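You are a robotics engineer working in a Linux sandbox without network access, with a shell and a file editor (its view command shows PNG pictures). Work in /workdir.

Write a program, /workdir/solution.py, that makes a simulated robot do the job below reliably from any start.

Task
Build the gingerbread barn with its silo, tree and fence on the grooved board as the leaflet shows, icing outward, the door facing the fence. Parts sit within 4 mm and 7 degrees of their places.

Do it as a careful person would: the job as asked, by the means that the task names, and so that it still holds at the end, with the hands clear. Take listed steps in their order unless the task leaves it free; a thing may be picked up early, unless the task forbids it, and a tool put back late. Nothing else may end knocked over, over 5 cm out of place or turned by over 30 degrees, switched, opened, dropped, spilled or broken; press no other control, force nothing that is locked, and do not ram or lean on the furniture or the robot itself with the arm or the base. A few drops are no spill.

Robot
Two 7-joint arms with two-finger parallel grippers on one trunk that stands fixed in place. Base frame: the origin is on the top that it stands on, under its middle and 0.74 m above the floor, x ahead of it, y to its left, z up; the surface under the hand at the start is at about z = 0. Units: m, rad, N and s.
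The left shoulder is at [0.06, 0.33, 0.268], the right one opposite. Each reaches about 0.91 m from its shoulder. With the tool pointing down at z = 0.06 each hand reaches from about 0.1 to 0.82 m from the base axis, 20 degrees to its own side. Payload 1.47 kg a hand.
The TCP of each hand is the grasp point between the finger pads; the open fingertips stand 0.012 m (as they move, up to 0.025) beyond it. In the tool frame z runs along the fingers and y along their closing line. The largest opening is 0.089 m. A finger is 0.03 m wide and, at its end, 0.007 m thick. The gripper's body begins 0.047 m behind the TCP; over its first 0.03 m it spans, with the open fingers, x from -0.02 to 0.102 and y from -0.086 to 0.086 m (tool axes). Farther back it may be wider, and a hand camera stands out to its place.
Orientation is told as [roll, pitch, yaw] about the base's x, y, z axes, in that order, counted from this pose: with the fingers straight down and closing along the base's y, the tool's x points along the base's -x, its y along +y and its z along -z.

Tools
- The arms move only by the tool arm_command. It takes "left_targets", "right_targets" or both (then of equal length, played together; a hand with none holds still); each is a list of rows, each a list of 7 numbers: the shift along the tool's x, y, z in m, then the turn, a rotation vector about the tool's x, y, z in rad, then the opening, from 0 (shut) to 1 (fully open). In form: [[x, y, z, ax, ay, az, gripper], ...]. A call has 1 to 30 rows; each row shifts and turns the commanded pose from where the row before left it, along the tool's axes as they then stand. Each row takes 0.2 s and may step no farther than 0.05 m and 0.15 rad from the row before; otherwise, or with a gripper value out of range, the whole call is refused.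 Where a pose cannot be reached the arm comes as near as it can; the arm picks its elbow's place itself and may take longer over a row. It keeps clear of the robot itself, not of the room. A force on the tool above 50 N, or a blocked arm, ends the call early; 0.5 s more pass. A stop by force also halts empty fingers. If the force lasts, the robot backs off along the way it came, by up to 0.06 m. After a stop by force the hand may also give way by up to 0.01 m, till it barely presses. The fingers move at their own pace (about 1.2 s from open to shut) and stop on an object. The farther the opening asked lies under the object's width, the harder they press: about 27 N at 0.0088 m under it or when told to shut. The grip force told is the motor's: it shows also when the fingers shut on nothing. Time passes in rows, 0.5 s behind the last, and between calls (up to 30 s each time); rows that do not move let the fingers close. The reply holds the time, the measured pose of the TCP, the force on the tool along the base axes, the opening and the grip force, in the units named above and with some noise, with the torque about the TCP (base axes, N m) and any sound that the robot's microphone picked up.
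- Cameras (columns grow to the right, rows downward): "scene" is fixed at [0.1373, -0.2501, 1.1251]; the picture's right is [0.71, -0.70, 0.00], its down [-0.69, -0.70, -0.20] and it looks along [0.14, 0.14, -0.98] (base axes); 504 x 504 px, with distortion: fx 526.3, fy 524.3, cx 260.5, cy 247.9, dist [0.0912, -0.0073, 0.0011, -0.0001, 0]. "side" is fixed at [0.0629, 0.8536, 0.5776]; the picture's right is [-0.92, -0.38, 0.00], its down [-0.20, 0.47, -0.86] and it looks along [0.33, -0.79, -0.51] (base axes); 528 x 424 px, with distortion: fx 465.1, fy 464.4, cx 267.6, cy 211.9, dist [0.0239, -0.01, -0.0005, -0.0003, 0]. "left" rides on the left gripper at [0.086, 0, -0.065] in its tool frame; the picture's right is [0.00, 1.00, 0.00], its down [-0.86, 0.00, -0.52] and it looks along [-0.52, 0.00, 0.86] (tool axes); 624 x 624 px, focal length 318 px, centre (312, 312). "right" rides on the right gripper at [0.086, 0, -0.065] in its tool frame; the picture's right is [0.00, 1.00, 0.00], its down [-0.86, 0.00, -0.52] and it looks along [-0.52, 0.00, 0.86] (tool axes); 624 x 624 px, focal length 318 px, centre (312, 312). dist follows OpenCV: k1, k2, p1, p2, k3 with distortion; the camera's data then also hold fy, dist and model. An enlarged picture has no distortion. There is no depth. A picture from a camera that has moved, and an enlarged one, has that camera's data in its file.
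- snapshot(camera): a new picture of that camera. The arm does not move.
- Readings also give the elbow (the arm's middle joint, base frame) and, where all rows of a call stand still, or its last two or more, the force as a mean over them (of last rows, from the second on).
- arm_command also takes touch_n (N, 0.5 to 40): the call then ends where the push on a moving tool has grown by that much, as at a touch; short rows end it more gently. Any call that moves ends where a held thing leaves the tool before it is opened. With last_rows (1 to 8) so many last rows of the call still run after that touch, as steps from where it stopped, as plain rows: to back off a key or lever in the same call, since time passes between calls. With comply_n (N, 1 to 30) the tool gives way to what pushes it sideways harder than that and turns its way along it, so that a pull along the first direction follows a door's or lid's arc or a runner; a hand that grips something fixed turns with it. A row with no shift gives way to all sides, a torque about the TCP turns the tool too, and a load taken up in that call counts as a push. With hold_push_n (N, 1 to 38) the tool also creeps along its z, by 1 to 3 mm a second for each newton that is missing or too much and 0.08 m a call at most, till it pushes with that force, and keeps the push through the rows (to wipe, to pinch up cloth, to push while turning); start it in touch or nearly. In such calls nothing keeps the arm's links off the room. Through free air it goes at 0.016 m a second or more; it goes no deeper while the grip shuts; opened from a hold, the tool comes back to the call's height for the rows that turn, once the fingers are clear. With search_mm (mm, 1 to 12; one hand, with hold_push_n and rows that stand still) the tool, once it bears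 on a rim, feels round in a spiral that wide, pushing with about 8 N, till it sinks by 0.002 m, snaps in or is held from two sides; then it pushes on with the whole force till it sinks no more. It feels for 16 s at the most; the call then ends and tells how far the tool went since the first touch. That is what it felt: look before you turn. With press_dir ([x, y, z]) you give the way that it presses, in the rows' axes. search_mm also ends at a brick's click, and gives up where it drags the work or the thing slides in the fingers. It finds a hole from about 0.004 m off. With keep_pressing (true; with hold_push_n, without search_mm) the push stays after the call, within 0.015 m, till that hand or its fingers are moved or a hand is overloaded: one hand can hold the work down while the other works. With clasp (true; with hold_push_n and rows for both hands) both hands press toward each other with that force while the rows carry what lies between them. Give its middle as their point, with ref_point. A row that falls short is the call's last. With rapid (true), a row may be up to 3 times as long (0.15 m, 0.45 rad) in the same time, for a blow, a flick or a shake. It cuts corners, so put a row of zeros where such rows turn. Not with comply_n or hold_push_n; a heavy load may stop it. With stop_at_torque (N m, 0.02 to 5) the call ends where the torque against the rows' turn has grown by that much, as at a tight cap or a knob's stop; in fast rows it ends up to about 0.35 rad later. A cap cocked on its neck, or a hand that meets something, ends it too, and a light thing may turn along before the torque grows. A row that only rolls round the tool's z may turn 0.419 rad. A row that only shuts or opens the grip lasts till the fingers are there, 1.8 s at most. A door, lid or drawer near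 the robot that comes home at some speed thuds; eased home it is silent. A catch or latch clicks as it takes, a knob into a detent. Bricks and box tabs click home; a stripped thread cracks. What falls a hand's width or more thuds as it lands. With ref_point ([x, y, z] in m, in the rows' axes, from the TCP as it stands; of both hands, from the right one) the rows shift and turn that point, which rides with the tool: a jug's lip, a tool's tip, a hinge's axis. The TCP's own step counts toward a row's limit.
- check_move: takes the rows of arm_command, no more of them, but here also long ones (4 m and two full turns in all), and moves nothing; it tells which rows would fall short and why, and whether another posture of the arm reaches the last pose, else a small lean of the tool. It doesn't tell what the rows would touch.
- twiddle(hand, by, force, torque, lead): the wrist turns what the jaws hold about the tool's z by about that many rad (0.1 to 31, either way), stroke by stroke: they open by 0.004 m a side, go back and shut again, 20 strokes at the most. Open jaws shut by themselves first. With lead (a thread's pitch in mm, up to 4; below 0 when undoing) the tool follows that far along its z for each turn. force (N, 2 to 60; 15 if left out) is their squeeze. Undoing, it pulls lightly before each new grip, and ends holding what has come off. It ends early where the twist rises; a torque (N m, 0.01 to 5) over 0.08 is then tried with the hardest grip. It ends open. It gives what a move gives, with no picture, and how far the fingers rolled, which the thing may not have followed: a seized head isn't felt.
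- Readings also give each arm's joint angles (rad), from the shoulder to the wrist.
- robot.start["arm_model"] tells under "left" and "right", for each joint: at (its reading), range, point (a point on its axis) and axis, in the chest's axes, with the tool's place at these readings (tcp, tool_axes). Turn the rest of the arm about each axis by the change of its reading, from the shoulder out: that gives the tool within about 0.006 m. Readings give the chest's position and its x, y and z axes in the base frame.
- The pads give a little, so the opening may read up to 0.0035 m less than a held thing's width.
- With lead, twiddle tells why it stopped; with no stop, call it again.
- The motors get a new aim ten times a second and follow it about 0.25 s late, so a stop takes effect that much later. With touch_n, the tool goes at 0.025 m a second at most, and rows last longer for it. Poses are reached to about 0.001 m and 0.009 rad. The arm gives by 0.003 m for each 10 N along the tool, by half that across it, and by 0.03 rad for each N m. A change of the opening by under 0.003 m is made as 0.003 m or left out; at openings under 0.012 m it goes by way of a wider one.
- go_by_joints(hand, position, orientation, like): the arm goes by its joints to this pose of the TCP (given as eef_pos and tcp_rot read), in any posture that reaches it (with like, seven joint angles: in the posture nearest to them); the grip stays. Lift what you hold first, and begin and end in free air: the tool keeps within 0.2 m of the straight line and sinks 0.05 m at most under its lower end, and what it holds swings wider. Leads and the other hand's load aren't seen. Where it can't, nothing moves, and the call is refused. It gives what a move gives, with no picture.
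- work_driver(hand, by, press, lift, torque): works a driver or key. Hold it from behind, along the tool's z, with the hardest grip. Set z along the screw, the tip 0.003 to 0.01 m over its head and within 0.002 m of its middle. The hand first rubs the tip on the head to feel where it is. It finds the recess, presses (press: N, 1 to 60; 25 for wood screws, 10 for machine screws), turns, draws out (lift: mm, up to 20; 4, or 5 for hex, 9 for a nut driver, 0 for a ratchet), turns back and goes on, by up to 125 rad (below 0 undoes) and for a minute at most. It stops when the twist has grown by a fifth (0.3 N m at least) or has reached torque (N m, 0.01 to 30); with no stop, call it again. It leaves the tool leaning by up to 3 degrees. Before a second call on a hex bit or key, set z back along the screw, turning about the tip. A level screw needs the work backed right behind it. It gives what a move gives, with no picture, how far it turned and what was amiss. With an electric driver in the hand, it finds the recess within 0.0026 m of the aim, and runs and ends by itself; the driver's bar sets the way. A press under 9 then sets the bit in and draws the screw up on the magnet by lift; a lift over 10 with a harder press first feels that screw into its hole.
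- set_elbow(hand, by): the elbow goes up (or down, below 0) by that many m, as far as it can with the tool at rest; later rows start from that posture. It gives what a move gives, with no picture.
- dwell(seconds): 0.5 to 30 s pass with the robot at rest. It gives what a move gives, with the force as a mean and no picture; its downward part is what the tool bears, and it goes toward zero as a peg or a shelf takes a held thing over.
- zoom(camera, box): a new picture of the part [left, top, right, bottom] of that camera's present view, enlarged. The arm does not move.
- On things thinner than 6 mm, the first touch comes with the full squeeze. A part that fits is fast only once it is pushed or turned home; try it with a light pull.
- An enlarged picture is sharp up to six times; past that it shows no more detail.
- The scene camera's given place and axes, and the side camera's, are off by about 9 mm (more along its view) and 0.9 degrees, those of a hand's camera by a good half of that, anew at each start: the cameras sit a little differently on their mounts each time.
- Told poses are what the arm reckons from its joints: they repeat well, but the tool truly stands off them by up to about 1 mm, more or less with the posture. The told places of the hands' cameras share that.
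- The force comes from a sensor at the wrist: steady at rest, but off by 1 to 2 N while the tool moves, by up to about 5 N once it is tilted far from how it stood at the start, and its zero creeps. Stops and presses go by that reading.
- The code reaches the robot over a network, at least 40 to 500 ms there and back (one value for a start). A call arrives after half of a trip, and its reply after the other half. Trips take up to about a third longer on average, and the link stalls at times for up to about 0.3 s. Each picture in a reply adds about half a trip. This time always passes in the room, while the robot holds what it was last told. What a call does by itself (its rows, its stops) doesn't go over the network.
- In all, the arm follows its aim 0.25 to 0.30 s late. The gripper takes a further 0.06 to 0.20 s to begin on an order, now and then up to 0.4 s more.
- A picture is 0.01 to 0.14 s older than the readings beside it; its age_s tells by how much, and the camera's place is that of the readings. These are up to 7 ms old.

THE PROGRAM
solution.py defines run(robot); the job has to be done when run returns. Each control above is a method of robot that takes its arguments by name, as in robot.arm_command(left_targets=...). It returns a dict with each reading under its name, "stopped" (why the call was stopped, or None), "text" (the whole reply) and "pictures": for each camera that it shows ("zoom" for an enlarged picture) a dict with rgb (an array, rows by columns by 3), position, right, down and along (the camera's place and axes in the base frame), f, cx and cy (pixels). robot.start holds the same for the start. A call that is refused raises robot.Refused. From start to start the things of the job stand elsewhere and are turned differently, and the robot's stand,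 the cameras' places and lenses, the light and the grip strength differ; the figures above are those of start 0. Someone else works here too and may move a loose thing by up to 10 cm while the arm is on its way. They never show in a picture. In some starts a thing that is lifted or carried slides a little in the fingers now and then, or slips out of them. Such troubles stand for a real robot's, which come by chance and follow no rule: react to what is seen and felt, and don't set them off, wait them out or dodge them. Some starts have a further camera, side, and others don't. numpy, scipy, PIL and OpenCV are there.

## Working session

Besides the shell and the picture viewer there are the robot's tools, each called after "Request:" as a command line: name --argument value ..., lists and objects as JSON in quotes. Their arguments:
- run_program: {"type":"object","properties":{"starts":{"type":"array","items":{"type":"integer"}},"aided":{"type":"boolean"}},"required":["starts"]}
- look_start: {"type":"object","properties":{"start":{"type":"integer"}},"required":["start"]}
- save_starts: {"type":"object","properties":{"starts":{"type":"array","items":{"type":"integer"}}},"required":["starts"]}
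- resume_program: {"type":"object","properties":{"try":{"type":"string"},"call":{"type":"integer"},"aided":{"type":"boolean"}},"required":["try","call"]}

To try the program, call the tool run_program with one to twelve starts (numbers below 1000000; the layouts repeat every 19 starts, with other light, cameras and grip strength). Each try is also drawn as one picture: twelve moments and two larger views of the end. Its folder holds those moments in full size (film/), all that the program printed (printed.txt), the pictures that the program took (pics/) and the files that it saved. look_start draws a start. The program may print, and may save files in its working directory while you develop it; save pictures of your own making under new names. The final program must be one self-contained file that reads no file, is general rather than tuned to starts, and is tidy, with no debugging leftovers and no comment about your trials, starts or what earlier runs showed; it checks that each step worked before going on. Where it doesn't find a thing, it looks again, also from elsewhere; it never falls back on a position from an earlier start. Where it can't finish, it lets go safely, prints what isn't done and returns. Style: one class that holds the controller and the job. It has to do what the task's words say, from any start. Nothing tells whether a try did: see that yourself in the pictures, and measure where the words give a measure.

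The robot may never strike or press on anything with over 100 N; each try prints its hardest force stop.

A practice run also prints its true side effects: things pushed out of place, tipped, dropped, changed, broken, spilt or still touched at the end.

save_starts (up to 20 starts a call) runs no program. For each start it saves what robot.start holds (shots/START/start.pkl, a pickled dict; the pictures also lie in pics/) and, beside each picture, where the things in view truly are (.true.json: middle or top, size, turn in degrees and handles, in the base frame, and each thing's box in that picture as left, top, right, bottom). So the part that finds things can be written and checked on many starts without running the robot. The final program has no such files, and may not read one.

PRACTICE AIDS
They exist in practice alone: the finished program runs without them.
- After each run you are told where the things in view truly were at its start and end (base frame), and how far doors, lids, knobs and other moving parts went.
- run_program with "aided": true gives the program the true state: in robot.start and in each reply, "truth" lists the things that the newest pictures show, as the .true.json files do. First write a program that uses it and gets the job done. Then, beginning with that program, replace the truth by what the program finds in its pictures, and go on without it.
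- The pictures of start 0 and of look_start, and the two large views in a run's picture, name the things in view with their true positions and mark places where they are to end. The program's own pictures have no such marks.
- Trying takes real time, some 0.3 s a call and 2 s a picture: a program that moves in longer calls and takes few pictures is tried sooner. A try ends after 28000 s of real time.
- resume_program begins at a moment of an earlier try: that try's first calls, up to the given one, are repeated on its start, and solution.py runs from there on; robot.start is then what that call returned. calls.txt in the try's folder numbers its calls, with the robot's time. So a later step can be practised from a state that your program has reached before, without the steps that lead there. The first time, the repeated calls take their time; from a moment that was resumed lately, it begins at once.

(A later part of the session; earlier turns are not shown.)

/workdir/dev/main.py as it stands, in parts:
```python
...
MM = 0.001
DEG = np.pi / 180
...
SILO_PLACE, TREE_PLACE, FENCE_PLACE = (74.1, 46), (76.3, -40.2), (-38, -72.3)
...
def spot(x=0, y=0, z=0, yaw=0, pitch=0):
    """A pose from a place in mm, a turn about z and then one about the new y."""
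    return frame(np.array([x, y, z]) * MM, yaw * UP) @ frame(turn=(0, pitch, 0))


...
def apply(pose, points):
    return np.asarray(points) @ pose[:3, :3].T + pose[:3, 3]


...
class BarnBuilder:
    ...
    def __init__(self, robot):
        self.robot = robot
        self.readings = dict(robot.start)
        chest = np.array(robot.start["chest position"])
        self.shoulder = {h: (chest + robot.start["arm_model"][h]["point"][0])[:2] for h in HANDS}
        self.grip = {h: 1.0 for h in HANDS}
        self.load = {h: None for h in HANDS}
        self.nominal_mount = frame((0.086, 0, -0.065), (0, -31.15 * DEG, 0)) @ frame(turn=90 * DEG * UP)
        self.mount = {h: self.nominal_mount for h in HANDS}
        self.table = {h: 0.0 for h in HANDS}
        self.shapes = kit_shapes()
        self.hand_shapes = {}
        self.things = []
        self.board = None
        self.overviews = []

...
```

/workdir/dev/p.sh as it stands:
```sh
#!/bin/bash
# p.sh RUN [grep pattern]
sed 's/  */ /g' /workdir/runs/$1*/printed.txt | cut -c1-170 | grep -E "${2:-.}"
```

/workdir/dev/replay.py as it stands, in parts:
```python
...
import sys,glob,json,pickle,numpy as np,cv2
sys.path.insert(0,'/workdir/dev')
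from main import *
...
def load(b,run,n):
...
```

Request:
run_program --starts '[1,2,3,4,5,6]' --aided true

```text
start 1: the program ran to its end; ended at 236 s after 135 calls; force stops 0; side effects: gb back is still touched; picture: runs/022_start1/film.png
truly, at the start (base frame, m): grooved cake board middle [0.203, 0.157, 0.01], turned 86.0 degrees; door gable middle [0.395, 0.346, 0.055], turned -100.0 degrees; window gable middle [0.418, -0.079, 0.055], turned -114.0 degrees; gingerbread wall middle [0.344, 0.355, 0.034], turned -100.0 degrees; gingerbread roof middle [0.198, 0.504, 0.012], turned -140.0 degrees; gingerbread wall middle [0.371, -0.059, 0.034], turned -114.0 degrees; gingerbread roof middle [0.133, -0.126, 0.012], turned -164.0 degrees; peppermint stick middle [0.485, 0.44, 0.02], turned -174.0 degrees; gingerbread silo middle [0.392, -0.193, 0.043], turned 122.0 degrees; candy dome middle [0.21, -0.274, 0.015], turned 164.0 degrees; gingerbread tree middle [0.323, -0.038, 0.044], turned -114.0 degrees; gingerbread fence middle [0.293, 0.365, 0.025], turned -100.0 degrees; biscuit rest middle [0.344, 0.355, 0.009], turned -100.0 degrees; biscuit rest middle [0.371, -0.059, 0.009], turned -114.0 degrees; gingerbread leaflet middle [0.585, 0.146, 0.133], turned -92.0 degrees; candy rest middle [0.485, 0.44, 0.01], turned -84.0 degrees
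truly, at the end (base frame, m): grooved cake board middle [0.203, 0.157, 0.01], turned 86.0 degrees; door gable middle [0.395, 0.346, 0.055], turned -100.0 degrees; window gable middle [0.127, 0.125, 0.086], turned -95.0 degrees; gingerbread wall middle [0.344, 0.355, 0.034], turned -100.0 degrees; gingerbread roof middle [0.198, 0.504, 0.012], turned -140.0 degrees; gingerbread wall middle [0.371, -0.059, 0.034], turned -114.0 degrees; gingerbread roof middle [0.133, -0.126, 0.012], turned -164.0 degrees; peppermint stick middle [0.485, 0.44, 0.02], turned -174.0 degrees; gingerbread silo middle [0.392, -0.193, 0.043], turned 122.0 degrees; candy dome middle [0.21, -0.274, 0.015], turned 164.0 degrees; gingerbread tree middle [0.323, -0.038, 0.044], turned -114.0 degrees; gingerbread fence middle [0.293, 0.365, 0.025], turned -100.0 degrees; biscuit rest middle [0.371, -0.059, 0.009], turned -114.0 degrees; biscuit rest middle [0.344, 0.355, 0.009], turned -100.0 degrees
.0
[95 t=164.2] refine board 0.9325 [-0.02 -0.23 -0.06] [ 0.01 -0.   -0.44]
[98 t=172.1] lowered window gable 9 True 4.411 [1.65 0.96] [1.61 1.17 4.41]
[101 t=178.4] lowered window gable 10 True 7.611 [ 1.65 -0.96] [1.61 0.06 7.61]
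[104 t=185.2] lowered window gable 11 True 5.815 [-2.2  0. ] [-2.64  0.55  5.81]
      truth-in-hand [ 1.43 -0.72 -2.78] yaw -0.6 tilt 4 open 6.0
[106 t=186.5] in hand window gable 0.9608 [-0.99  0.28  0.47] [ -5.16 -15.38  -2.23]
      truth-in-hand [ 1.73 -0.72 -3.55] yaw -0.6 tilt 4 open 6.0
[107 t=186.5] refine board 0.882 [-0.11 -0.02 -0.27] [-0.01  0.01  0.77]
[109 t=193.1] lowered window gable 12 True 4.06 [2.2 0. ] [2.27 0.3  4.06]
[112 t=200.3] lowered window gable 13 True 5.162 [0.   1.91] [-0.48  2.03  5.16]
[115 t=206.3] lowered window gable 14 True 9.461 [ 0.   -1.91] [ 0.13 -0.38  9.46]
      truth-in-hand [ 0.99 -0.27 -3.21] yaw -0.6 tilt 4 open 6.0
[117 t=207.6] in hand window gable 0.9519 [-1.17  0.13  0.55] [ -2.15 -17.34  -1.35]
      truth-in-hand [ 1.38 -0.28 -4.11] yaw -0.6 tilt 4 open 6.0
[118 t=207.6] refine board 0.9055 [-0.08  0.19  0.35] [-0.   -0.   -0.58]
[120 t=214.2] lowered window gable 15 True 3.956 [-1.1   1.91] [-1.67  2.08  3.96]
[123 t=220.0] lowered window gable 16 True 9.554 [-1.1  -1.91] [-1.37 -2.01  9.55]
[126 t=227.2] lowered window gable 17 True 3.655 [1.1  1.91] [0.96 1.49 3.65]
      truth-in-hand [ 2.25 -0.35 -4.94] yaw -0.7 tilt 4 open 6.0
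[128 t=228.6] in hand window gable 0.9515 [-0.87  0.    0.31] [ -0.79 -15.    -0.44]
      truth-in-hand [ 2.07 -0.29 -4.63] yaw -0.7 tilt 4 open 6.0
[129 t=228.6] refine board 0.8533 [ 0.09 -0.06 -0.34] [ 0.   -0.01  0.23]
[131 t=233.8] lowered window gable 18 True 9.378 [ 1.1  -1.91] [ 1.23 -1.88  9.38]
TROUBLE the window gable does not go in {'left': (88.8, 0.2), 'right': (6.0, 25.4)}
  MOVED window gable [-3.24  1.13  5.07] [0.127, 0.126, 0.086] yaw -95.0 was -94 tilt 4
Traceback (most recent call last):
  File "solution.py", line 869, in run
    (cls or MODE)(spy).build()
    ~~~~~~~~~~~~~~~~~~~~~~~~^^
  File "solution.py", line 781, in build
    self.install(part)
    ~~~~~~~~~~~~^^^^^^
  File "solution.py", line 893, in _install
    return inner(self, part)
  File "solution.py", line 771, in install
    self.place(option.hand, option.seat)
    ~~~~~~~~~~^^^^^^^^^^^^^^^^^^^^^^^^^^
  File "solution.py", line 750, in place
    raise Trouble(f"the {part.name} does not go in")
<run_path>.Trouble: the window gable does not go in
cpu 4.179386602

start 2: the program ran to its end; ended at 78 s after 61 calls; force stops 0; side effects: none; picture: runs/022_start2/film.png
truly, at the start (base frame, m): grooved cake board middle [0.228, -0.262, 0.01], turned 92.0 degrees; door gable middle [0.35, -0.072, 0.055], turned -87.0 degrees; window gable middle [0.275, -0.496, 0.055], turned -79.0 degrees; gingerbread wall middle [0.298, -0.075, 0.034], turned -87.0 degrees; gingerbread roof middle [0.428, 0.073, 0.012], turned -89.0 degrees; gingerbread wall middle [0.224, -0.506, 0.034], turned -79.0 degrees; gingerbread roof middle [-0.007, -0.501, 0.012], turned -162.0 degrees; peppermint stick middle [0.241, 0.062, 0.02], turned -177.0 degrees; gingerbread silo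 middle [-0.036, -0.274, 0.043], turned -50.0 degrees; candy dome middle [0.231, -0.684, 0.015], turned 15.0 degrees; gingerbread tree middle [0.172, -0.516, 0.044], turned -79.0 degrees; gingerbread fence middle [0.246, -0.077, 0.025], turned -87.0 degrees; gingerbread leaflet middle [0.508, -0.23, 0.133], turned -91.0 degrees; biscuit rest middle [0.298, -0.075, 0.009], turned -87.0 degrees; candy rest middle [0.241, 0.062, 0.01], turned -87.0 degrees; biscuit rest middle [0.224, -0.506, 0.009], turned -79.0 degrees
truly, at the end (base frame, m): grooved cake board middle [0.228, -0.262, 0.01], turned 92.0 degrees; door gable middle [0.35, -0.072, 0.055], turned -87.0 degrees; window gable middle [0.275, -0.496, 0.055], turned -79.0 degrees; gingerbread wall middle [0.298, -0.075, 0.034], turned -87.0 degrees; gingerbread roof middle [0.428, 0.073, 0.012], turned -89.0 degrees; gingerbread wall middle [0.224, -0.506, 0.034], turned -79.0 degrees; gingerbread roof middle [-0.007, -0.501, 0.012], turned -162.0 degrees; peppermint stick middle [0.241, 0.062, 0.02], turned -177.0 degrees; gingerbread silo middle [-0.036, -0.274, 0.043], turned -50.0 degrees; candy dome middle [0.231, -0.684, 0.015], turned 15.0 degrees; gingerbread tree middle [0.172, -0.516, 0.044], turned -79.0 degrees; gingerbread fence middle [0.246, -0.077, 0.025], turned -87.0 degrees
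 row 6, 7, 8, 9 (row 6: the arm is stretched; short by 0.038 m and 0.14 rad; no clear posture reaches the last pose from here)
   [29 check_move] left hand would fall short: row 7, 8, 9 (row 7: the arm would meet the other arm; short by 0.021 m and 0.087 rad; no clear posture reaches the last pose from here)
   [30 check_move] left hand would fall short: row 9 (row 9: the arm is stretched; short by 0.015 m and 0.052 rad; no clear posture reaches the last pose from here; it does with the tool tu
   [31 check_move] left hand would fall short: row 7, 8, 9 (row 7: the arm would meet the other arm; short by 0.021 m and 0.087 rad; no clear posture reaches the last pose from here)
   [32 check_move] left hand would fall short: row 9 (row 9: the arm is stretched; short by 0.015 m and 0.052 rad; no clear posture reaches the last pose from here; it does with the tool tu
   [33 check_move] left hand would fall short: row 7, 8, 9, 10 (row 7: the arm would meet the other arm; short by 0.036 m and 0.122 rad; no clear posture reaches the last pose from here)
[33 t=33.9] calibrated left 5 0.8833 [ 0.98 -0.26  0.28 -0.01 -0.01  2.96 -2.16  1.36  8.2   3.88  0.65  7.71]
   [51 check_move] right hand would fall short: row 9 (row 9: the arm would meet the robot's body; short by 0.008 m and 0.0 rad; another posture of the arm reaches the last pose)
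[54 t=69.7] calibrated right 6 0.8834 [-1.66 -0.12 -0.58 -0.02  0.03  5.96 -2.86 -1.88  4.1   3.75  2.18  7.18]
   [57 check_move] left hand would fall short: row 9, 10, 11, 12, 13, 16, 17, 18, 19, 20, 21 (row 9: the arm is stretched; short by 0.085 m and 0.244 rad; no clear posture reaches the last 
   [58 check_move] left hand would fall short: row 9, 10, 11, 12, 13, 16, 17, 18, 19, 20, 21 (row 9: the arm is stretched; short by 0.084 m and 0.07 rad; no clear posture reaches the last p
TROUBLE no hand can take the window gable to its place {'left': (88.8, 0.0), 'right': (88.8, 0.1)}
Traceback (most recent call last):
  File "solution.py", line 869, in run
    (cls or MODE)(spy).build()
    ~~~~~~~~~~~~~~~~~~~~~~~~^^
  File "solution.py", line 781, in build
    self.install(part)
    ~~~~~~~~~~~~^^^^^^
  File "solution.py", line 893, in _install
    return inner(self, part)
  File "solution.py", line 769, in install
    option = self.plan(part)
  File "solution.py", line 667, in plan
    raise Trouble(f"no hand can take the {part.name} to its place")
<run_path>.Trouble: no hand can take the window gable to its place
cpu 2.779125024

start 3: the program ran to its end; ended at 416 s after 232 calls; force stops 0; side effects: gb wall0 is still touched; picture: runs/022_start3/film.png
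truly, at the start (base frame, m): grooved cake board middle [0.303, 0.131, 0.01], turned 171.0 degrees; door gable middle [0.295, 0.33, 0.055], turned -106.0 degrees; window gable middle [0.354, -0.079, 0.055], turned -89.0 degrees; gingerbread wall middle [0.245, 0.345, 0.034], turned -106.0 degrees; gingerbread roof middle [0.18, 0.495, 0.012], turned -68.0 degrees; gingerbread wall middle [0.302, -0.08, 0.034], turned -89.0 degrees; gingerbread roof middle [0.097, -0.185, 0.012], turned -128.0 degrees; peppermint stick middle [0.475, 0.401, 0.02], turned 170.0 degrees; gingerbread silo middle [0.103, 0.028, 0.043], turned -136.0 degrees; candy dome middle [0.439, -0.029, 0.015], turned 162.0 degrees; gingerbread tree middle [0.25, -0.081, 0.044], turned -89.0 degrees; gingerbread fence middle [0.195, 0.359, 0.025], turned -106.0 degrees; biscuit rest middle [0.302, -0.08, 0.009], turned -89.0 degrees; gingerbread leaflet middle [0.589, 0.08, 0.133], turned -92.0 degrees; biscuit rest middle [0.245, 0.345, 0.009], turned -106.0 degrees; candy rest middle [0.475, 0.401, 0.01], turned -100.0 degrees
truly, at the end (base frame, m): grooved cake board middle [0.303, 0.131, 0.01], turned 171.0 degrees; door gable middle [0.345, 0.148, 0.057], turned 171.0 degrees; window gable middle [0.33, 0.055, 0.057], turned -9.0 degrees; gingerbread wall middle [0.295, 0.115, 0.114], turned -99.0 degrees; gingerbread roof middle [0.18, 0.495, 0.012], turned -68.0 degrees; gingerbread wall middle [0.302, -0.08, 0.034], turned -89.0 degrees; gingerbread roof middle [0.097, -0.185, 0.012], turned -128.0 degrees; peppermint stick middle [0.475, 0.401, 0.02], turned 170.0 degrees; gingerbread silo middle [0.103, 0.028, 0.043], turned -136.0 degrees; candy dome middle [0.439, -0.029, 0.015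], turned 162.0 degrees; gingerbread tree middle [0.25, -0.081, 0.044], turned -89.0 degrees; gingerbread fence middle [0.195, 0.359, 0.025], turned -106.0 degrees; biscuit rest middle [0.302, -0.08, 0.009], turned -89.0 degrees; biscuit rest middle [0.245, 0.345, 0.009], turned -106.0 degrees; gingerbread leaflet middle [0.589, 0.08, 0.133], turned -92.0 degrees; candy rest middle [0.475, 0.401, 0.01], turned -100.0 degrees
wall 0.9577 [-0.42  0.01  0.28] [-0.19 -3.33 -0.13]
      truth-in-hand [ 6.25 -0.36 -3.86] yaw -0.6 tilt 0 open 6.4
[193 t=348.8] refine board 0.8115 [ 0.03 -0.11 -0.37] [-0.01  0.    0.31]
[195 t=354.4] lowered wall 9 True 60.52 [1.65 0.96] [ 1.43  0.5  60.52]
[198 t=360.6] lowered wall 10 True 59.72 [ 1.65 -0.96] [ 1.56 -1.59 59.72]
[201 t=366.6] lowered wall 11 True 60.12 [-2.2  0. ] [-2.4  -0.15 60.12]
      truth-in-hand [ 6.44  0.22 -2.96] yaw -0.6 tilt 0 open 6.4
[203 t=368.0] in hand wall 0.9577 [-0.27 -0.03  0.23] [ 0.82 -5.01  0.12]
      truth-in-hand [ 6.41 -0.76 -3.18] yaw -0.6 tilt 0 open 6.4
[204 t=368.0] refine board 0.8109 [-0.05  0.13  0.41] [ 0.01 -0.   -0.16]
[206 t=374.2] lowered wall 12 True 59.49 [2.2 0. ] [ 1.74 -0.16 59.49]
[209 t=379.9] lowered wall 13 True 61.49 [0.   1.91] [-0.42  2.15 61.49]
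[212 t=386.4] lowered wall 14 True 57.79 [ 0.   -1.91] [-0.09 -2.27 57.79]
      truth-in-hand [ 5.81 -0.07 -3.69] yaw -0.6 tilt 0 open 6.4
[214 t=387.8] in hand wall 0.9306 [ 0.45 -0.05 -0.21] [-1.17 -0.77  2.34]
      truth-in-hand [ 5.34  0.   -3.48] yaw -0.4 tilt 0 open 6.4
[215 t=387.8] refine board 0.8543 [-0.01 -0.04 -0.34] [ 0.   -0.01  0.27]
[217 t=393.6] lowered wall 15 True 61.14 [-1.1   1.91] [-1.77  0.94 61.14]
[220 t=399.6] lowered wall 16 True 58.94 [-1.1  -1.91] [-1.8  -2.17 58.94]
[223 t=405.5] lowered wall 17 True 61.44 [1.1  1.91] [ 0.23  1.75 61.44]
      truth-in-hand [ 5.97  0.12 -3.38] yaw -0.4 tilt 0 open 6.4
[225 t=406.9] in hand wall 0.9565 [-0.28  0.07  0.14] [ 1.22 -1.38 -3.07]
      truth-in-hand [ 6.21  0.02 -3.52] yaw -0.6 tilt 0 open 6.4
[226 t=406.9] refine board 0.819 [0.26 0.08 0.33] [-0.    0.01 -0.74]
[228 t=413.1] lowered wall 18 True 58.57 [ 1.1  -1.91] [-0.1  -2.25 58.57]
TROUBLE the wall does not go in {'left': (14.8, 0.1), 'right': (6.4, 19.7)}
  MOVED gingerbread wall [-3.04  7.13  3.53] [0.295, 0.115, 0.114] yaw -99.0 was -98 tilt 0
Traceback (most recent call last):
  File "solution.py", line 869, in run
    (cls or MODE)(spy).build()
    ~~~~~~~~~~~~~~~~~~~~~~~~^^
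  File "solution.py", line 781, in build
    self.install(part)
    ~~~~~~~~~~~~^^^^^^
  File "solution.py", line 893, in _install
    return inner(self, part)
  File "solution.py", line 771, in install
    self.place(option.hand, option.seat)
    ~~~~~~~~~~^^^^^^^^^^^^^^^^^^^^^^^^^^
  File "solution.py", line 750, in place
    raise Trouble(f"the {part.name} does not go in")
<run_path>.Trouble: the wall does not go in
cpu 5.74259064

start 4: the program ran to its end; ended at 64 s after 51 calls; force stops 0; side effects: none; picture: runs/022_start4/film.png
truly, at the start (base frame, m): grooved cake board middle [0.291, 0.204, 0.01], turned 87.0 degrees; door gable middle [0.405, 0.432, 0.055], turned -96.0 degrees; window gable middle [0.286, -0.052, 0.055], turned -124.0 degrees; gingerbread wall middle [0.354, 0.437, 0.034], turned -96.0 degrees; gingerbread roof middle [0.276, 0.613, 0.012], turned -6.0 degrees; gingerbread wall middle [0.243, -0.023, 0.034], turned -124.0 degrees; gingerbread roof middle [0.366, -0.241, 0.012], turned 25.0 degrees; peppermint stick middle [0.393, 0.617, 0.02], turned -154.0 degrees; gingerbread silo middle [0.471, -0.077, 0.043], turned 55.0 degrees; candy dome middle [0.227, -0.263, 0.015], turned 147.0 degrees; gingerbread tree middle [0.199, 0.006, 0.044], turned -124.0 degrees; gingerbread fence middle [0.302, 0.442, 0.025], turned -96.0 degrees; gingerbread leaflet middle [0.609, 0.198, 0.133], turned -97.0 degrees; mixing bowl middle [0.585, -0.3, 0.058], turned -90.0 degrees; biscuit rest middle [0.243, -0.023, 0.009], turned -124.0 degrees; biscuit rest middle [0.354, 0.437, 0.009], turned -96.0 degrees
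truly, at the end (base frame, m): grooved cake board middle [0.291, 0.204, 0.01], turned 87.0 degrees; door gable middle [0.405, 0.432, 0.055], turned -96.0 degrees; window gable middle [0.286, -0.052, 0.055], turned -124.0 degrees; gingerbread wall middle [0.354, 0.437, 0.034], turned -96.0 degrees; gingerbread roof middle [0.276, 0.613, 0.012], turned -6.0 degrees; gingerbread wall middle [0.243, -0.023, 0.034], turned -124.0 degrees; gingerbread roof middle [0.366, -0.241, 0.012], turned 25.0 degrees; peppermint stick middle [0.393, 0.617, 0.02], turned -154.0 degrees; gingerbread silo middle [0.471, -0.077, 0.043], turned 55.0 degrees; candy dome middle [0.227, -0.263, 0.015], turned 147.0 degrees; gingerbread tree middle [0.199, 0.006, 0.044], turned -124.0 degrees; gingerbread fence middle [0.302, 0.442, 0.025], turned -96.0 degrees; biscuit rest middle [0.243, -0.023, 0.009], turned -124.0 degrees
eck_move] right hand would fall short: row 2, 3, 4, 5, 6, 7, 8, 9, 10 (row 2: the arm would meet the other arm; short by 0.006 m and 0.087 rad; another posture of the arm reaches t
   [42 check_move] right hand would fall short: row 2, 3, 4, 5, 6, 7, 8, 9, 10 (row 2: the arm would meet the other arm; short by 0.045 m and 0.332 rad; no clear posture reaches the last po
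   [43 check_move] right hand would fall short: row 2, 3, 4, 5, 6, 7, 8, 9, 10 (row 2: the arm would meet the other arm; short by 0.028 m and 0.279 rad; another posture of the arm reaches t
   [44 check_move] right hand would fall short: row 2, 3, 4, 5, 6, 7, 8, 9, 10 (row 2: the arm would meet the other arm; short by 0.036 m and 0.332 rad; no clear posture reaches the last po
   [45 check_move] right hand would fall short: row 2, 3, 4, 5, 6, 7, 8, 9, 10 (row 2: the arm would meet the other arm; short by 0.009 m and 0.175 rad; another posture of the arm reaches t
   [46 check_move] right hand would fall short: row 2, 3, 4, 5, 6, 7, 8, 9, 10 (row 2: the arm would meet the other arm; short by 0.014 m and 0.332 rad; no clear posture reaches the last po
   [47 check_move] right hand would fall short: row 2, 3, 4, 5, 6, 7, 8, 9, 10 (row 2: the arm would meet the other arm; short by 0.013 m and 0.454 rad; no clear posture reaches the last po
   [48 check_move] right hand would fall short: row 2, 3, 4, 5, 6, 7, 8, 9, 10 (row 2: the arm would meet the other arm; short by 0.031 m and 0.454 rad; another posture of the arm reaches t
   [49 check_move] right hand would fall short: row 2, 3, 4, 5, 6, 7, 8, 9, 10 (row 2: the arm would meet the other arm; short by 0.013 m and 0.454 rad; no clear posture reaches the last po
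   [50 check_move] right hand would fall short: row 2, 3, 4, 5, 6, 7, 8, 9, 10 (row 2: the arm would meet the other arm; short by 0.031 m and 0.454 rad; another posture of the arm reaches t
   [51 check_move] right hand would fall short: row 2, 3, 4, 5, 6, 7, 8, 9, 10 (row 2: the arm would meet the other arm; short by 0.025 m and 0.454 rad; no clear posture reaches the last po
Traceback (most recent call last):
  File "solution.py", line 869, in run
    (cls or MODE)(spy).build()
    ~~~~~~~~~~~~~~~~~~~~~~~~^^
  File "solution.py", line 778, in build
    self.calibrate(hand)
    ~~~~~~~~~~~~~~^^^^^^
  File "solution.py", line 502, in calibrate
    raise Trouble(f"the {hand} camera cannot get round the board")
<run_path>.Trouble: the right camera cannot get round the board
cpu 1.907800939

start 5: the program ran to its end; ended at 355 s after 215 calls; force stops 0; side effects: gb wall0 is still touched; picture: runs/022_start5/film.png
truly, at the start (base frame, m): grooved cake board middle [0.338, 0.101, 0.01], turned -97.0 degrees; door gable middle [0.477, 0.331, 0.055], turned -88.0 degrees; window gable middle [0.352, -0.115, 0.055], turned -90.0 degrees; gingerbread wall middle [0.425, 0.329, 0.034], turned -88.0 degrees; gingerbread roof middle [0.257, 0.437, 0.012], turned 54.0 degrees; gingerbread wall middle [0.3, -0.115, 0.034], turned -90.0 degrees; gingerbread roof middle [0.45, -0.157, 0.012], turned -151.0 degrees; peppermint stick middle [0.376, 0.483, 0.02], turned 179.0 degrees; gingerbread silo middle [0.286, -0.335, 0.043], turned 111.0 degrees; candy dome middle [0.179, -0.029, 0.015], turned 73.0 degrees; gingerbread tree middle [0.248, -0.115, 0.044], turned -90.0 degrees; gingerbread fence middle [0.373, 0.328, 0.025], turned -88.0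 degrees; biscuit rest middle [0.425, 0.329, 0.009], turned -88.0 degrees; biscuit rest middle [0.3, -0.115, 0.009], turned -90.0 degrees; candy rest middle [0.376, 0.483, 0.01], turned -91.0 degrees; gingerbread leaflet middle [0.639, 0.054, 0.133], turned -89.0 degrees
truly, at the end (base frame, m): grooved cake board middle [0.339, 0.101, 0.01], turned -97.0 degrees; door gable middle [0.32, 0.142, 0.057], turned -96.0 degrees; window gable middle [0.414, 0.13, 0.057], turned 83.0 degrees; gingerbread wall middle [0.377, 0.179, 0.113], turned 173.0 degrees; gingerbread roof middle [0.257, 0.437, 0.012], turned 54.0 degrees; gingerbread wall middle [0.3, -0.115, 0.034], turned -90.0 degrees; gingerbread roof middle [0.45, -0.157, 0.012], turned -151.0 degrees; peppermint stick middle [0.376, 0.483, 0.02], turned 179.0 degrees; gingerbread silo middle [0.286, -0.335, 0.043], turned 111.0 degrees; candy dome middle [0.179, -0.029, 0.015], turned 73.0 degrees; gingerbread tree middle [0.248, -0.115, 0.044], turned -90.0 degrees; gingerbread fence middle [0.373, 0.328, 0.025], turned -88.0 degrees; biscuit rest middle [0.425, 0.329, 0.009], turned -88.0 degrees; gingerbread leaflet middle [0.639, 0.054, 0.133], turned -89.0 degrees; candy rest middle [0.376, 0.483, 0.01], turned -91.0 degrees; biscuit rest middle [0.3, -0.115, 0.009], turned -90.0 degrees
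hand wall 0.9625 [ 2.85  0.45 -1.46] [-4.35 15.    3.01]
      truth-in-hand [ 2.99 -0.75 -1.16] yaw -0.0 tilt 2 open 6.0
[174 t=294.5] refine board 0.8233 [ 0.24 -0.23  0.02] [0.   0.   0.01]
[177 t=300.0] lowered wall 9 True 61.72 [1.65 0.96] [ 1.33  0.61 61.72]
[180 t=305.7] lowered wall 10 True 59.62 [ 1.65 -0.96] [ 1.06 -1.39 59.62]
[183 t=310.8] lowered wall 11 True 61.22 [-2.2  0. ] [-2.61 -0.12 61.22]
      truth-in-hand [ 2.98 -0.28 -1.47] yaw -0.5 tilt 1 open 6.0
[185 t=312.1] in hand wall 0.939 [-1.48 -0.47  0.72] [  7.75 -10.34   0.04]
      truth-in-hand [ 4.17 -0.03 -2.2 ] yaw -0.5 tilt 1 open 6.0
[186 t=312.1] refine board 0.818 [-0.12  0.1  -0.07] [-0.01  0.   -0.03]
[189 t=318.3] lowered wall 12 True 60.4 [2.2 0. ] [ 1.7   0.13 60.4 ]
[192 t=323.0] lowered wall 13 True 62.6 [0.   1.91] [-0.31  2.5  62.6 ]
[195 t=329.0] lowered wall 14 True 59.2 [ 0.   -1.91] [-0.04 -1.5  59.2 ]
      truth-in-hand [ 3.85 -0.22 -2.51] yaw -0.2 tilt 2 open 6.0
[197 t=330.3] in hand wall 0.9268 [-0.46 -0.04  0.3 ] [ 0.21 -4.48 -0.01]
      truth-in-hand [ 4.19 -0.18 -2.81] yaw -0.2 tilt 2 open 6.0
[198 t=330.3] refine board 0.8179 [ 0.01  0.   -0.04] [ 0.   -0.    0.36]
[200 t=334.2] lowered wall 15 True 62.32 [-1.1   1.91] [-0.87  2.25 62.32]
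[203 t=340.1] lowered wall 16 True 58.22 [-1.1  -1.91] [-1.73 -2.33 58.22]
[206 t=345.6] lowered wall 17 True 61.22 [1.1  1.91] [ 0.22  1.57 61.22]
      truth-in-hand [ 4.27 -0.19 -2.4 ] yaw -0.2 tilt 2 open 6.0
[208 t=346.9] in hand wall 0.95 [-1.24 -0.    0.71] [-2.4  -6.95 -2.87]
      truth-in-hand [ 5.32 -0.11 -3.12] yaw -0.3 tilt 2 open 6.0
[209 t=346.9] refine board 0.8273 [ 0.1   0.05 -0.21] [ 0.    0.   -0.25]
[211 t=352.5] lowered wall 18 True 58.08 [ 1.1  -1.91] [ 0.28 -1.94 58.08]
TROUBLE the wall does not go in {'left': (6.0, 24.5), 'right': (88.8, 0.0)}
  MOVED gingerbread wall [6.19 2.52 3.3 ] [0.377, 0.179, 0.113] yaw 173.0 was 173 tilt 2
Traceback (most recent call last):
  File "solution.py", line 869, in run
    (cls or MODE)(spy).build()
    ~~~~~~~~~~~~~~~~~~~~~~~~^^
  File "solution.py", line 781, in build
    self.install(part)
    ~~~~~~~~~~~~^^^^^^
  File "solution.py", line 893, in _install
    return inner(self, part)
  File "solution.py", line 771, in install
    self.place(option.hand, option.seat)
    ~~~~~~~~~~^^^^^^^^^^^^^^^^^^^^^^^^^^
  File "solution.py", line 750, in place
    raise Trouble(f"the {part.name} does not go in")
<run_path>.Trouble: the wall does not go in
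cpu 5.539698332

start 6: the program ran to its end; ended at 411 s after 207 calls; force stops 0; side effects: gb wall1 is still touched; picture: runs/022_start6/film.png
truly, at the start (base frame, m): grooved cake board middle [0.231, 0.137, 0.01], turned 84.0 degrees; door gable middle [0.328, 0.377, 0.055], turned -74.0 degrees; window gable middle [0.405, -0.07, 0.055], turned -87.0 degrees; gingerbread wall middle [0.278, 0.362, 0.034], turned -74.0 degrees; gingerbread roof middle [0.441, 0.318, 0.012], turned -14.0 degrees; gingerbread wall middle [0.353, -0.072, 0.034], turned -87.0 degrees; gingerbread roof middle [0.177, -0.239, 0.012], turned 75.0 degrees; peppermint stick middle [0.325, 0.58, 0.02], turned 177.0 degrees; gingerbread silo middle [0.122, -0.126, 0.043], turned -9.0 degrees; candy dome middle [0.41, -0.313, 0.015], turned -119.0 degrees; gingerbread tree middle [0.301, -0.075, 0.044], turned -87.0 degrees; gingerbread fence middle [0.228, 0.348, 0.025], turned -74.0 degrees; gingerbread leaflet middle [0.626, 0.125, 0.133], turned -88.0 degrees; biscuit rest middle [0.353, -0.072, 0.009], turned -87.0 degrees; biscuit rest middle [0.278, 0.362, 0.009], turned -74.0 degrees; mixing bowl middle [0.585, -0.35, 0.058], turned -90.0 degrees
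truly, at the end (base frame, m): grooved cake board middle [0.231, 0.136, 0.01], turned 84.0 degrees; door gable middle [0.25, 0.096, 0.057], turned 85.0 degrees; window gable middle [0.156, 0.106, 0.057], turned -96.0 degrees; gingerbread wall middle [0.199, 0.059, 0.036], turned -5.0 degrees; gingerbread roof middle [0.441, 0.318, 0.012], turned -14.0 degrees; gingerbread wall middle [0.215, 0.143, 0.115], turned 174.0 degrees; gingerbread roof middle [0.177, -0.239, 0.012], turned 75.0 degrees; peppermint stick middle [0.325, 0.58, 0.02], turned 177.0 degrees; gingerbread silo middle [0.122, -0.126, 0.043], turned -9.0 degrees; candy dome middle [0.41, -0.313, 0.015], turned -119.0 degrees; gingerbread tree middle [0.301, -0.074, 0.044], turned -87.0 degrees; gingerbread fence middle [0.229, 0.348, 0.025], turned -74.0 degrees; biscuit rest middle [0.278, 0.362, 0.009], turned -74.0 degrees; biscuit rest middle [0.353, -0.072, 0.009], turned -87.0 degrees; gingerbread leaflet middle [0.626, 0.125, 0.133], turned -88.0 degrees
in hand wall 0.9157 [-0.17 -0.01  0.3 ] [ 0.58 -8.33  0.32]
      truth-in-hand [ 6.82 -0.03 -4.52] yaw -0.5 tilt 1 open 6.0
[168 t=340.0] refine board 0.8364 [ 0.06 -0.33  0.03] [0.   0.   0.32]
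[170 t=346.1] lowered wall 9 True 59.9 [1.65 0.96] [ 2.41  0.52 59.9 ]
[173 t=352.8] lowered wall 10 True 58.6 [ 1.65 -0.96] [ 1.98 -1.33 58.6 ]
[176 t=359.4] lowered wall 11 True 59.3 [-2.2  0. ] [-2.36 -0.04 59.3 ]
      truth-in-hand [ 7.29 -0.29 -4.22] yaw -0.5 tilt 1 open 6.0
[178 t=360.9] in hand wall 0.9157 [-0.08 -0.01  0.02] [ 0.57 -5.53  0.05]
      truth-in-hand [ 7.22 -0.29 -4.25] yaw -0.5 tilt 1 open 6.0
[179 t=360.9] refine board 0.8913 [-0.21 -0.01  0.29] [-0.01  0.   -0.26]
[181 t=366.8] lowered wall 12 True 59.69 [2.2 0. ] [ 1.63 -0.08 59.69]
[184 t=372.7] lowered wall 13 True 60.69 [0.   1.91] [ 0.48  1.52 60.69]
[187 t=379.6] lowered wall 14 True 57.79 [ 0.   -1.91] [ 0.18 -1.63 57.79]
      truth-in-hand [ 6.96  0.14 -4.85] yaw -0.5 tilt 1 open 6.0
[189 t=381.1] in hand wall 0.9157 [-0.19 -0.03  0.15] [ 0.62 -3.44 -0.09]
      truth-in-hand [ 7.06  0.15 -5.01] yaw -0.5 tilt 1 open 6.0
[190 t=381.1] refine board 0.863 [ 0.1   0.03 -0.05] [-0.   -0.    0.07]
[192 t=387.1] lowered wall 15 True 60.09 [-1.1   1.91] [-1.28  1.82 60.09]
[195 t=393.9] lowered wall 16 True 57.46 [-1.1  -1.91] [-1.43 -2.29 57.46]
[198 t=400.4] lowered wall 17 True 59.76 [1.1  1.91] [ 1.62  1.43 59.76]
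      truth-in-hand [ 7.51 -0.58 -4.6 ] yaw -0.5 tilt 0 open 6.0
[200 t=401.9] in hand wall 0.9012 [-0.21  0.    0.14] [-0.7  -0.76 -0.34]
      truth-in-hand [ 7.7  -0.56 -4.75] yaw -0.6 tilt 0 open 6.0
[201 t=401.9] refine board 0.8361 [-0.05  0.04 -0.23] [0.   0.   0.16]
[203 t=408.4] lowered wall 18 True 57.55 [ 1.1  -1.91] [ 0.91 -2.05 57.55]
TROUBLE the wall does not go in {'left': (14.8, 0.2), 'right': (6.0, 24.6)}
  MOVED gingerbread wall [8.71 2.76 4.77] [0.215, 0.143, 0.115] yaw 174.0 was 175 tilt 0
Traceback (most recent call last):
  File "solution.py", line 869, in run
    (cls or MODE)(spy).build()
    ~~~~~~~~~~~~~~~~~~~~~~~~^^
  File "solution.py", line 781, in build
    self.install(part)
    ~~~~~~~~~~~~^^^^^^
  File "solution.py", line 893, in _install
    return inner(self, part)
  File "solution.py", line 771, in install
    self.place(option.hand, option.seat)
    ~~~~~~~~~~^^^^^^^^^^^^^^^^^^^^^^^^^^
  File "solution.py", line 750, in place
    raise Trouble(f"the {part.name} does not go in")
<run_path>.Trouble: the wall does not go in
cpu 5.471491611
```

```bash
cd /workdir; for s in 1 3 5 6; do echo == $s; dev/p.sh 022_start$s "plan|gripped|GRIP|inspect|lowered .* [0-2] (True|False)|calibrated|TROUBLE|MOVED" | cut -c1-110; done; dev/p.sh 022_start1 "truth|in hand" | head -8; dev/p.sh 022_start3 "truth|in hand" | awk 'NR%1==0' | head -24
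```

```text
== 1
[22 t=45.3] calibrated left 6 0.9088 [ 0.11 0.68 0.05 0.02 -0.01 -7.8 3.63 0.29 -0.25 -1.59 6.79 -7.84]
[46 t=83.5] calibrated right 6 0.8443 [-0.06 -0.32 -0.02 0.02 0.03 0.83 1.43 -3.12 3.54 -4.32 -0.06 2.79]
[48 t=83.5] plan window gable right 1 1.794 [23.57 39.57]
[56 t=102.1] gripped window gable 6 25 [-1.0, 0.3, -0.4]
[63 t=116.6] lowered window gable 0 True 7.708 [0. 0.] [0.5 0.7 7.71]
[66 t=122.8] lowered window gable 1 True 8.91 [-1.1 0. ] [-1.23 1.1 8.91]
[69 t=128.2] lowered window gable 2 True 10.11 [1.1 0. ] [ 0.9 0.55 10.11]
TROUBLE the window gable does not go in {'left': (88.8, 0.2), 'right': (6.0, 25.4)}
 MOVED window gable [-3.24 1.13 5.07] [0.127, 0.126, 0.086] yaw -95.0 was -94 tilt 4
== 3
[22 t=42.5] calibrated left 6 0.9177 [ 0.57 0.47 0.21 -0.01 -0.01 6.04 -1.86 5.74 1.74 -5.84 -8.72 4.97]
[44 t=79.4] calibrated right 6 0.9315 [ 0.04 -0.73 -0.21 0.02 -0.03 2.88 -0.16 -1.98 -11.72 -0.69 0.53 -6. ]
[45 t=79.4] plan window gable right 0 0.1727 [24.51 49.72]
[53 t=96.1] gripped window gable 6.4 18.9 [0.2, 0.4, 0.2]
[60 t=110.5] lowered window gable 0 True 10.11 [0. 0.] [-0.02 -1.06 10.11]
[63 t=116.8] lowered window gable 1 True 9.805 [-1.1 0. ] [-0.35 -0.2 9.81]
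[66 t=122.1] lowered window gable 2 True 11.71 [1.1 0. ] [ 1.71 0.21 11.71]
[116 t=200.2] inspect window gable 0.9883 [ 0.37 1.14 -0.01] [ 9.09 3.5 -6.71]
[120 t=210.6] plan door gable left 0 1.371 [24.7 31.46]
[128 t=229.2] gripped door gable 6.4 17.5 [0.0, 0.1, -0.1]
[135 t=244.4] lowered door gable 0 True 10.12 [0. 0.] [-0.19 0.21 10.12]
[138 t=250.1] lowered door gable 1 True 10.81 [-1.1 0. ] [-1.24 0.29 10.81]
[141 t=258.4] lowered door gable 2 True 0.2152 [1.1 0. ] [ 0.68 -0.56 0.22]
[145 t=263.0] inspect door gable 0.9944 [ 0.54 -0.01 0.15] [-1.84 -3.68 0.05]
[147 t=269.6] plan wall right 0 2.934 [19.73 19.16]
[156 t=290.0] gripped wall 6.4 19.8 [0.4, 0.1, -0.2]
[162 t=299.8] lowered wall 0 True 63.36 [0. 0.] [-0.41 0.17 63.36]
[165 t=305.1] lowered wall 1 True 62.56 [-1.1 0. ] [-1.26 -0.14 62.56]
[168 t=310.4] lowered wall 2 True 62.26 [1.1 0. ] [ 0.92 -0.53 62.26]
TROUBLE the wall does not go in {'left': (14.8, 0.1), 'right': (6.4, 19.7)}
 MOVED gingerbread wall [-3.04 7.13 3.53] [0.295, 0.115, 0.114] yaw -99.0 was -98 tilt 0
== 5
[22 t=37.6] calibrated left 6 0.9135 [-0.76 0.4 -0.22 0. 0.01 4.66 3.45 1.49 9.88 1.3 -0.67 -0.15]
[45 t=72.7] calibrated right 6 0.9238 [-0.16 0.38 0.16 -0.02 -0.03 0.17 4.18 -1.09 8.43 -4.67 3.15 1.7 ]
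[48 t=82.6] plan window gable left 0 0.3819 [24.5 49.72]
[57 t=103.6] gripped window gable 6.8 8.1 [0.0, 0.0, -0.2]
[65 t=119.5] lowered window gable 0 True 10.28 [0. 0.] [ 0.08 0.02 10.28]
[68 t=125.1] lowered window gable 1 True 10.68 [-1.1 0. ] [-1.43 0.05 10.68]
[71 t=130.6] lowered window gable 2 True 10.38 [1.1 0. ] [ 0.24 0.35 10.38]
[95 t=167.6] inspect window gable 0.9497 [ 0.06 -0.56 0.03] [-7.04 0.48 -2.58]
[96 t=167.6] plan door gable left 0 0.07138 [24.54 31.14]
[104 t=183.8] gripped door gable 6 21.9 [0.0, 0.3, -0.2]
[111 t=195.8] lowered door gable 0 True 9.254 [0. 0.] [-0.11 0.74 9.25]
[114 t=201.6] lowered door gable 1 True 9.758 [-1.1 0. ] [-0.29 0.11 9.76]
[117 t=207.4] lowered door gable 2 True 10.36 [1.1 0. ] [ 1.04 -0.21 10.36]
[126 t=220.6] inspect door gable 0.7198 [ 0.25 0.28 -0.42] [ 0.05 -2.92 3.91]
[127 t=220.6] plan wall left 0 0.1909 [19.73 19.14]
[135 t=236.4] gripped wall 6 24.4 [0.4, 0.4, -0.2]
[142 t=249.1] lowered wall 0 True 62.04 [0. 0.] [-0.39 -0.22 62.04]
[145 t=253.9] lowered wall 1 True 61.94 [-1.1 0. ] [-0.99 -0.29 61.94]
[148 t=259.0] lowered wall 2 True 61.94 [1.1 0. ] [ 1.19 0.07 61.94]
TROUBLE the wall does not go in {'left': (6.0, 24.5), 'right': (88.8, 0.0)}
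 MOVED gingerbread wall [6.19 2.52 3.3 ] [0.377, 0.179, 0.113] yaw 173.0 was 173 tilt 2
== 6
[22 t=47.2] calibrated left 6 0.9482 [-1.18 -0.1 -0.05 0. 0.01 7.49 -3.42 -3.12 -2.8 -5.22 -1.51 -5.76]
[45 t=86.8] calibrated right 6 0.9232 [ 0.63 0.07 -0.19 -0. 0.03 0.41 3.56 0.76 -1.39 1.83 0.99 6.57]
[46 t=86.8] plan window gable right 0 0.1285 [24.53 49.72]
[54 t=106.5] gripped window gable 6 22 [-0.3, -0.3, 0.7]
[61 t=122.1] lowered window gable 0 True 0.4863 [0. 0.] [-0.2 0.13 0.49]
[65 t=127.3] inspect window gable 0.8798 [ 0.13 -0.24 -0.36] [ 0.8 -11.28 -0.7 ]
[69 t=138.6] plan door gable left 0 0.3686 [24.7 31.84]
[77 t=156.5] gripped door gable 5.7 24.9 [-0.2, 0.1, 0.2]
[85 t=175.2] lowered door gable 0 True 10.44 [0. 0.] [-0.45 -0.58 10.44]
[88 t=180.8] lowered door gable 1 True 11.54 [-1.1 0. ] [-1.81 -0.79 11.54]
[91 t=189.0] lowered door gable 2 True 0.1366 [1.1 0. ] [0.92 0.07 0.14]
[95 t=193.7] inspect door gable 0.6825 [ 0.11 1.68 -0.23] [15.21 -6.11 6.18]
[96 t=193.7] plan wall left 0 2.339 [19.73 19.4 ]
[104 t=208.9] gripped wall 6 24.7 [0.0, 0.3, -0.1]
[112 t=228.5] lowered wall 0 True 10.49 [0. 0.] [ 0.07 -0.65 10.49]
[116 t=242.4] lowered wall 1 True 0.09048 [-1.1 0. ] [-0.75 0.16 0.09]
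[120 t=247.4] inspect wall 0.8305 [-0. -0.04 -0.04] [1.05 0.86 5.69]
[123 t=256.4] plan wall right 0 0.5066 [11.4 19.41]
[131 t=273.9] gripped wall 6 24.8 [0.0, -0.2, 1.3]
[137 t=285.8] lowered wall 0 True 62.3 [0. 0.] [ 0.13 -0.07 62.3 ]
[140 t=291.8] lowered wall 1 True 61.3 [-1.1 0. ] [-0.94 -0.47 61.3 ]
[143 t=298.0] lowered wall 2 True 60.4 [1.1 0. ] [ 1.03 -1.09 60.4 ]
TROUBLE the wall does not go in {'left': (14.8, 0.2), 'right': (6.0, 24.6)}
 MOVED gingerbread wall [8.71 2.76 4.77] [0.215, 0.143, 0.115] yaw 174.0 was 175 tilt 0
 truth-in-hand [-0.2 -0.07 0.06] yaw 0.1 tilt 1 open 6.0
[59 t=109.3] in hand window gable 0.9712 [-2.19 0.64 0.61] [ -1.87 -37.38 -8.87]
 truth-in-hand [ 0.28 -0.47 -1.22] yaw -0.4 tilt 1 open 6.0
 truth-in-hand [-1.17 -0.49 5.21] yaw -0.5 tilt 3 open 6.0
[71 t=129.5] in hand window gable 0.8585 [-1.93 0.21 2.79] [ 3.79 -18.48 -4.4 ]
 truth-in-hand [-0.07 -0.79 2.07] yaw -0.8 tilt 3 open 6.0
 truth-in-hand [-0.74 -0.15 2.55] yaw -0.8 tilt 3 open 6.0
[82 t=144.8] in hand window gable 0.9612 [-0.47 -0.18 4.68] [-3.61 20.8 5.34]
 truth-in-hand [0.26 0.7 0.2 ] yaw -0.2 tilt 0 open 6.4
[56 t=103.6] in hand window gable 0.962 [-0.9 1.02 -0.54] [-11.48 -17.54 2.34]
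 truth-in-hand [0.29 0.24 0.73] yaw -0.1 tilt 0 open 6.4
 truth-in-hand [0.19 0.29 1.03] yaw 0.3 tilt 1 open 6.4
[68 t=123.5] in hand window gable 0.9778 [-0.03 0.66 -0. ] [-7.25 -0.93 -4.68]
 truth-in-hand [ 0.18 -0.02 1.02] yaw 0.1 tilt 1 open 6.4
 truth-in-hand [ 1.16 -0.24 0.86] yaw -0.5 tilt 2 open 6.4
[80 t=142.4] in hand window gable 0.9778 [ 0.51 1.07 -0.33] [-11.97 1.7 -5.56]
 truth-in-hand [-0.24 -0.58 1.15] yaw -0.8 tilt 2 open 6.4
 truth-in-hand [-0.4 -0.47 0.54] yaw -0.4 tilt 2 open 6.4
[92 t=160.2] in hand window gable 0.9556 [-0.39 -0.54 0.28] [ 7.89 -1.01 -0.48]
 truth-in-hand [-0.07 -0.29 1.27] yaw -0.4 tilt 2 open 6.4
 truth-in-hand [ 0.74 -0.94 0.6 ] yaw -0.4 tilt 2 open 6.4
[103 t=176.6] in hand window gable 0.8778 [-0.14 -0.23 0.09] [ 3.16 -1.13 0.42]
 truth-in-hand [ 0.83 -0.86 0.5 ] yaw -0.4 tilt 2 open 6.4
 truth-in-hand [-0.05 -0.28 -0.3 ] yaw 0.1 tilt 0 open 6.4
[131 t=237.2] in hand door gable 0.9886 [-0.61 -0.29 -0.48] [ 9.06 -8.04 1.17]
 truth-in-hand [ 0.16 -0.44 0.17] yaw 0.1 tilt 0 open 6.4
 truth-in-hand [-0.19 -0.72 0.37] yaw -0.3 tilt 0 open 6.4
[159 t=295.6] in hand wall 0.9286 [-4.38 0.01 2.2 ] [ -1.66 -12.6 -3.6 ]
 truth-in-hand [ 3.84 -0.68 -1.83] yaw -0.5 tilt 0 open 6.4
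 truth-in-hand [ 3.26 0.11 -1.84] yaw -0.5 tilt 0 open 6.4
[170 t=311.9] in hand wall 0.942 [-1.61 0.06 0.97] [-0.95 -4.08 -0.7 ]
 truth-in-hand [ 4.76 0.07 -2.81] yaw -0.6 tilt 0 open 6.4
```

```bash
cd /workdir
python3 - <<'E'
import sys,glob,json,pickle,numpy as np; sys.path.insert(0,'/workdir/dev')
from main import *
st=pickle.load(open('shots/0/start.pkl','rb'))
print(np.round(np.array(st['arm_model']['left']['range']),2).tolist()); print(np.round(np.array(st['arm_model']['right']['range']),2).tolist())
S={'L':np.array([.06,.33]),'R':np.array([.06,-.33])}
for s in range(19):
    T={}
    for f in glob.glob(f'shots/{s}/pics/*.true.json'):
        d=json.load(open(f))
        for t in (d if isinstance(d,list) else d.get('things',d)): T[(t['name'],tuple(t['centre']))]=t
    B=[t for t in T.values() if 'board' in t['name']][0]; P=spot(B['centre'][0]/MM,B['centre'][1]/MM,0,B['yaw']*DEG)
    seats={'win':(-38,71),'door':(-38,-23),'wa':(-80,24),'wb':(4,24),'silo':SILO_PLACE,'tree':TREE_PLACE,'fence':FENCE_PLACE}
    out=[]
    for k,p in seats.items():
        q=apply(P,(p[0]*MM,p[1]*MM,0))[:2]; r=[norm(q-S[h]) for h in 'LR']
        if min(r)<0.22 or norm(q)<0.16: out.append(f"{k}:{r[0]*100:.0f}/{r[1]*100:.0f}"+(f"m{norm(q)*100:.0f}" if norm(q)<0.16 else ''))
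    pk=[]
    for t in T.values():
        if any(k in t['name'] for k in ('rest','leaf','bowl','pan','board')): continue
        q=np.array(t['centre'][:2]); r=[norm(q-S[h]) for h in 'LR']
        if min(r)<0.22 or max(r)>0.78 or norm(q)<0.16: pk.append(f"{t['name'].replace('gingerbread ','').split()[0][:5]}:{r[0]*100:.0f}/{r[1]*100:.0f}"+(f"m{norm(q)*100:.0f}" if norm(q)<0.16 else ''))
    print(s,'board',[round(norm(P[:2,3]-S[h])*100) for h in 'LR'],' '.join(out),'| pick',' '.join(pk))
E
```

```text
[[-3.05, 3.05], [-2.02, 2.06], [-3.05, 3.05], [-0.05, 3.16], [-3.05, 3.05], [-1.66, 3.11], [-3.05, 3.05]]
[[-3.05, 3.05], [-2.02, 2.06], [-3.05, 3.05], [-0.05, 3.16], [-3.05, 3.05], [-1.66, 3.11], [-3.05, 3.05]]
0 board [38, 46]  | pick roof:14/52 roof:86/35 peppe:31/80 tree:53/21 fence:22/65
1 board [22, 51] win:22/46 wb:21/51 silo:14/57 tree:21/59 | pick roof:22/85 roof:46/22 peppe:44/88 candy:62/16
2 board [62, 18] win:64/10 door:66/19 wa:69/15 wb:61/16 silo:53/18 | pick windo:85/27 wall:85/24 roof:83/18 silo:61/11 candy:103/39 tree:85/22
3 board [31, 52]  | pick wall:19/70 roof:20/83 roof:52/15 peppe:42/84 silo:31/36m11 fence:14/70
4 board [26, 58] silo:20/64 | pick door:36/84 wall:31/82 roof:36/97 peppe:44/100 candy:62/18 fence:27/81
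5 board [36, 51]  | pick door:42/78 roof:22/79 peppe:35/87
6 board [26, 50] silo:18/56 | pick roof:58/15 peppe:36/95 silo:46/21 fence:17/70
7 board [33, 43]  | pick door:21/65 wall:17/62 roof:27/84 roof:68/15 peppe:35/81 silo:50/16 fence:13/59
8 board [33, 58]  | pick roof:32/94 roof:58/14 peppe:42/96 fence:20/78
9 board [30, 51]  | pick door:21/73 wall:16/70 roof:34/95 roof:66/21 peppe:34/83 fence:12/67
10 board [45, 51]  | pick wall:21/51 roof:27/85 roof:85/31 peppe:34/81 tree:41/27m16 fence:20/48
11 board [25, 51] door:21/53 wa:21/59 fence:18/51 | pick wall:20/76 roof:27/92 roof:61/20 peppe:32/91 fence:15/75
12 board [38, 60]  | pick door:36/79 roof:62/22 peppe:32/88
13 board [32, 62]  | pick wall:20/76 roof:30/91 peppe:45/91 tree:37/31m14 fence:15/74
14 board [24, 56] silo:19/51 tree:15/60 | pick door:26/78 wall:21/76 roof:25/90 roof:53/13 peppe:37/97 fence:16/73
15 board [29, 53] fence:21/54 | pick door:39/81 wall:34/78 roof:26/89 peppe:33/92
16 board [35, 41]  | pick roof:21/77 roof:80/26 peppe:34/84 silo:63/22
17 board [29, 44] win:22/50 | pick roof:26/90 peppe:40/91 silo:83/33 fence:18/62
18 board [31, 53]  | pick door:37/80 roof:11/55 peppe:34/90
```

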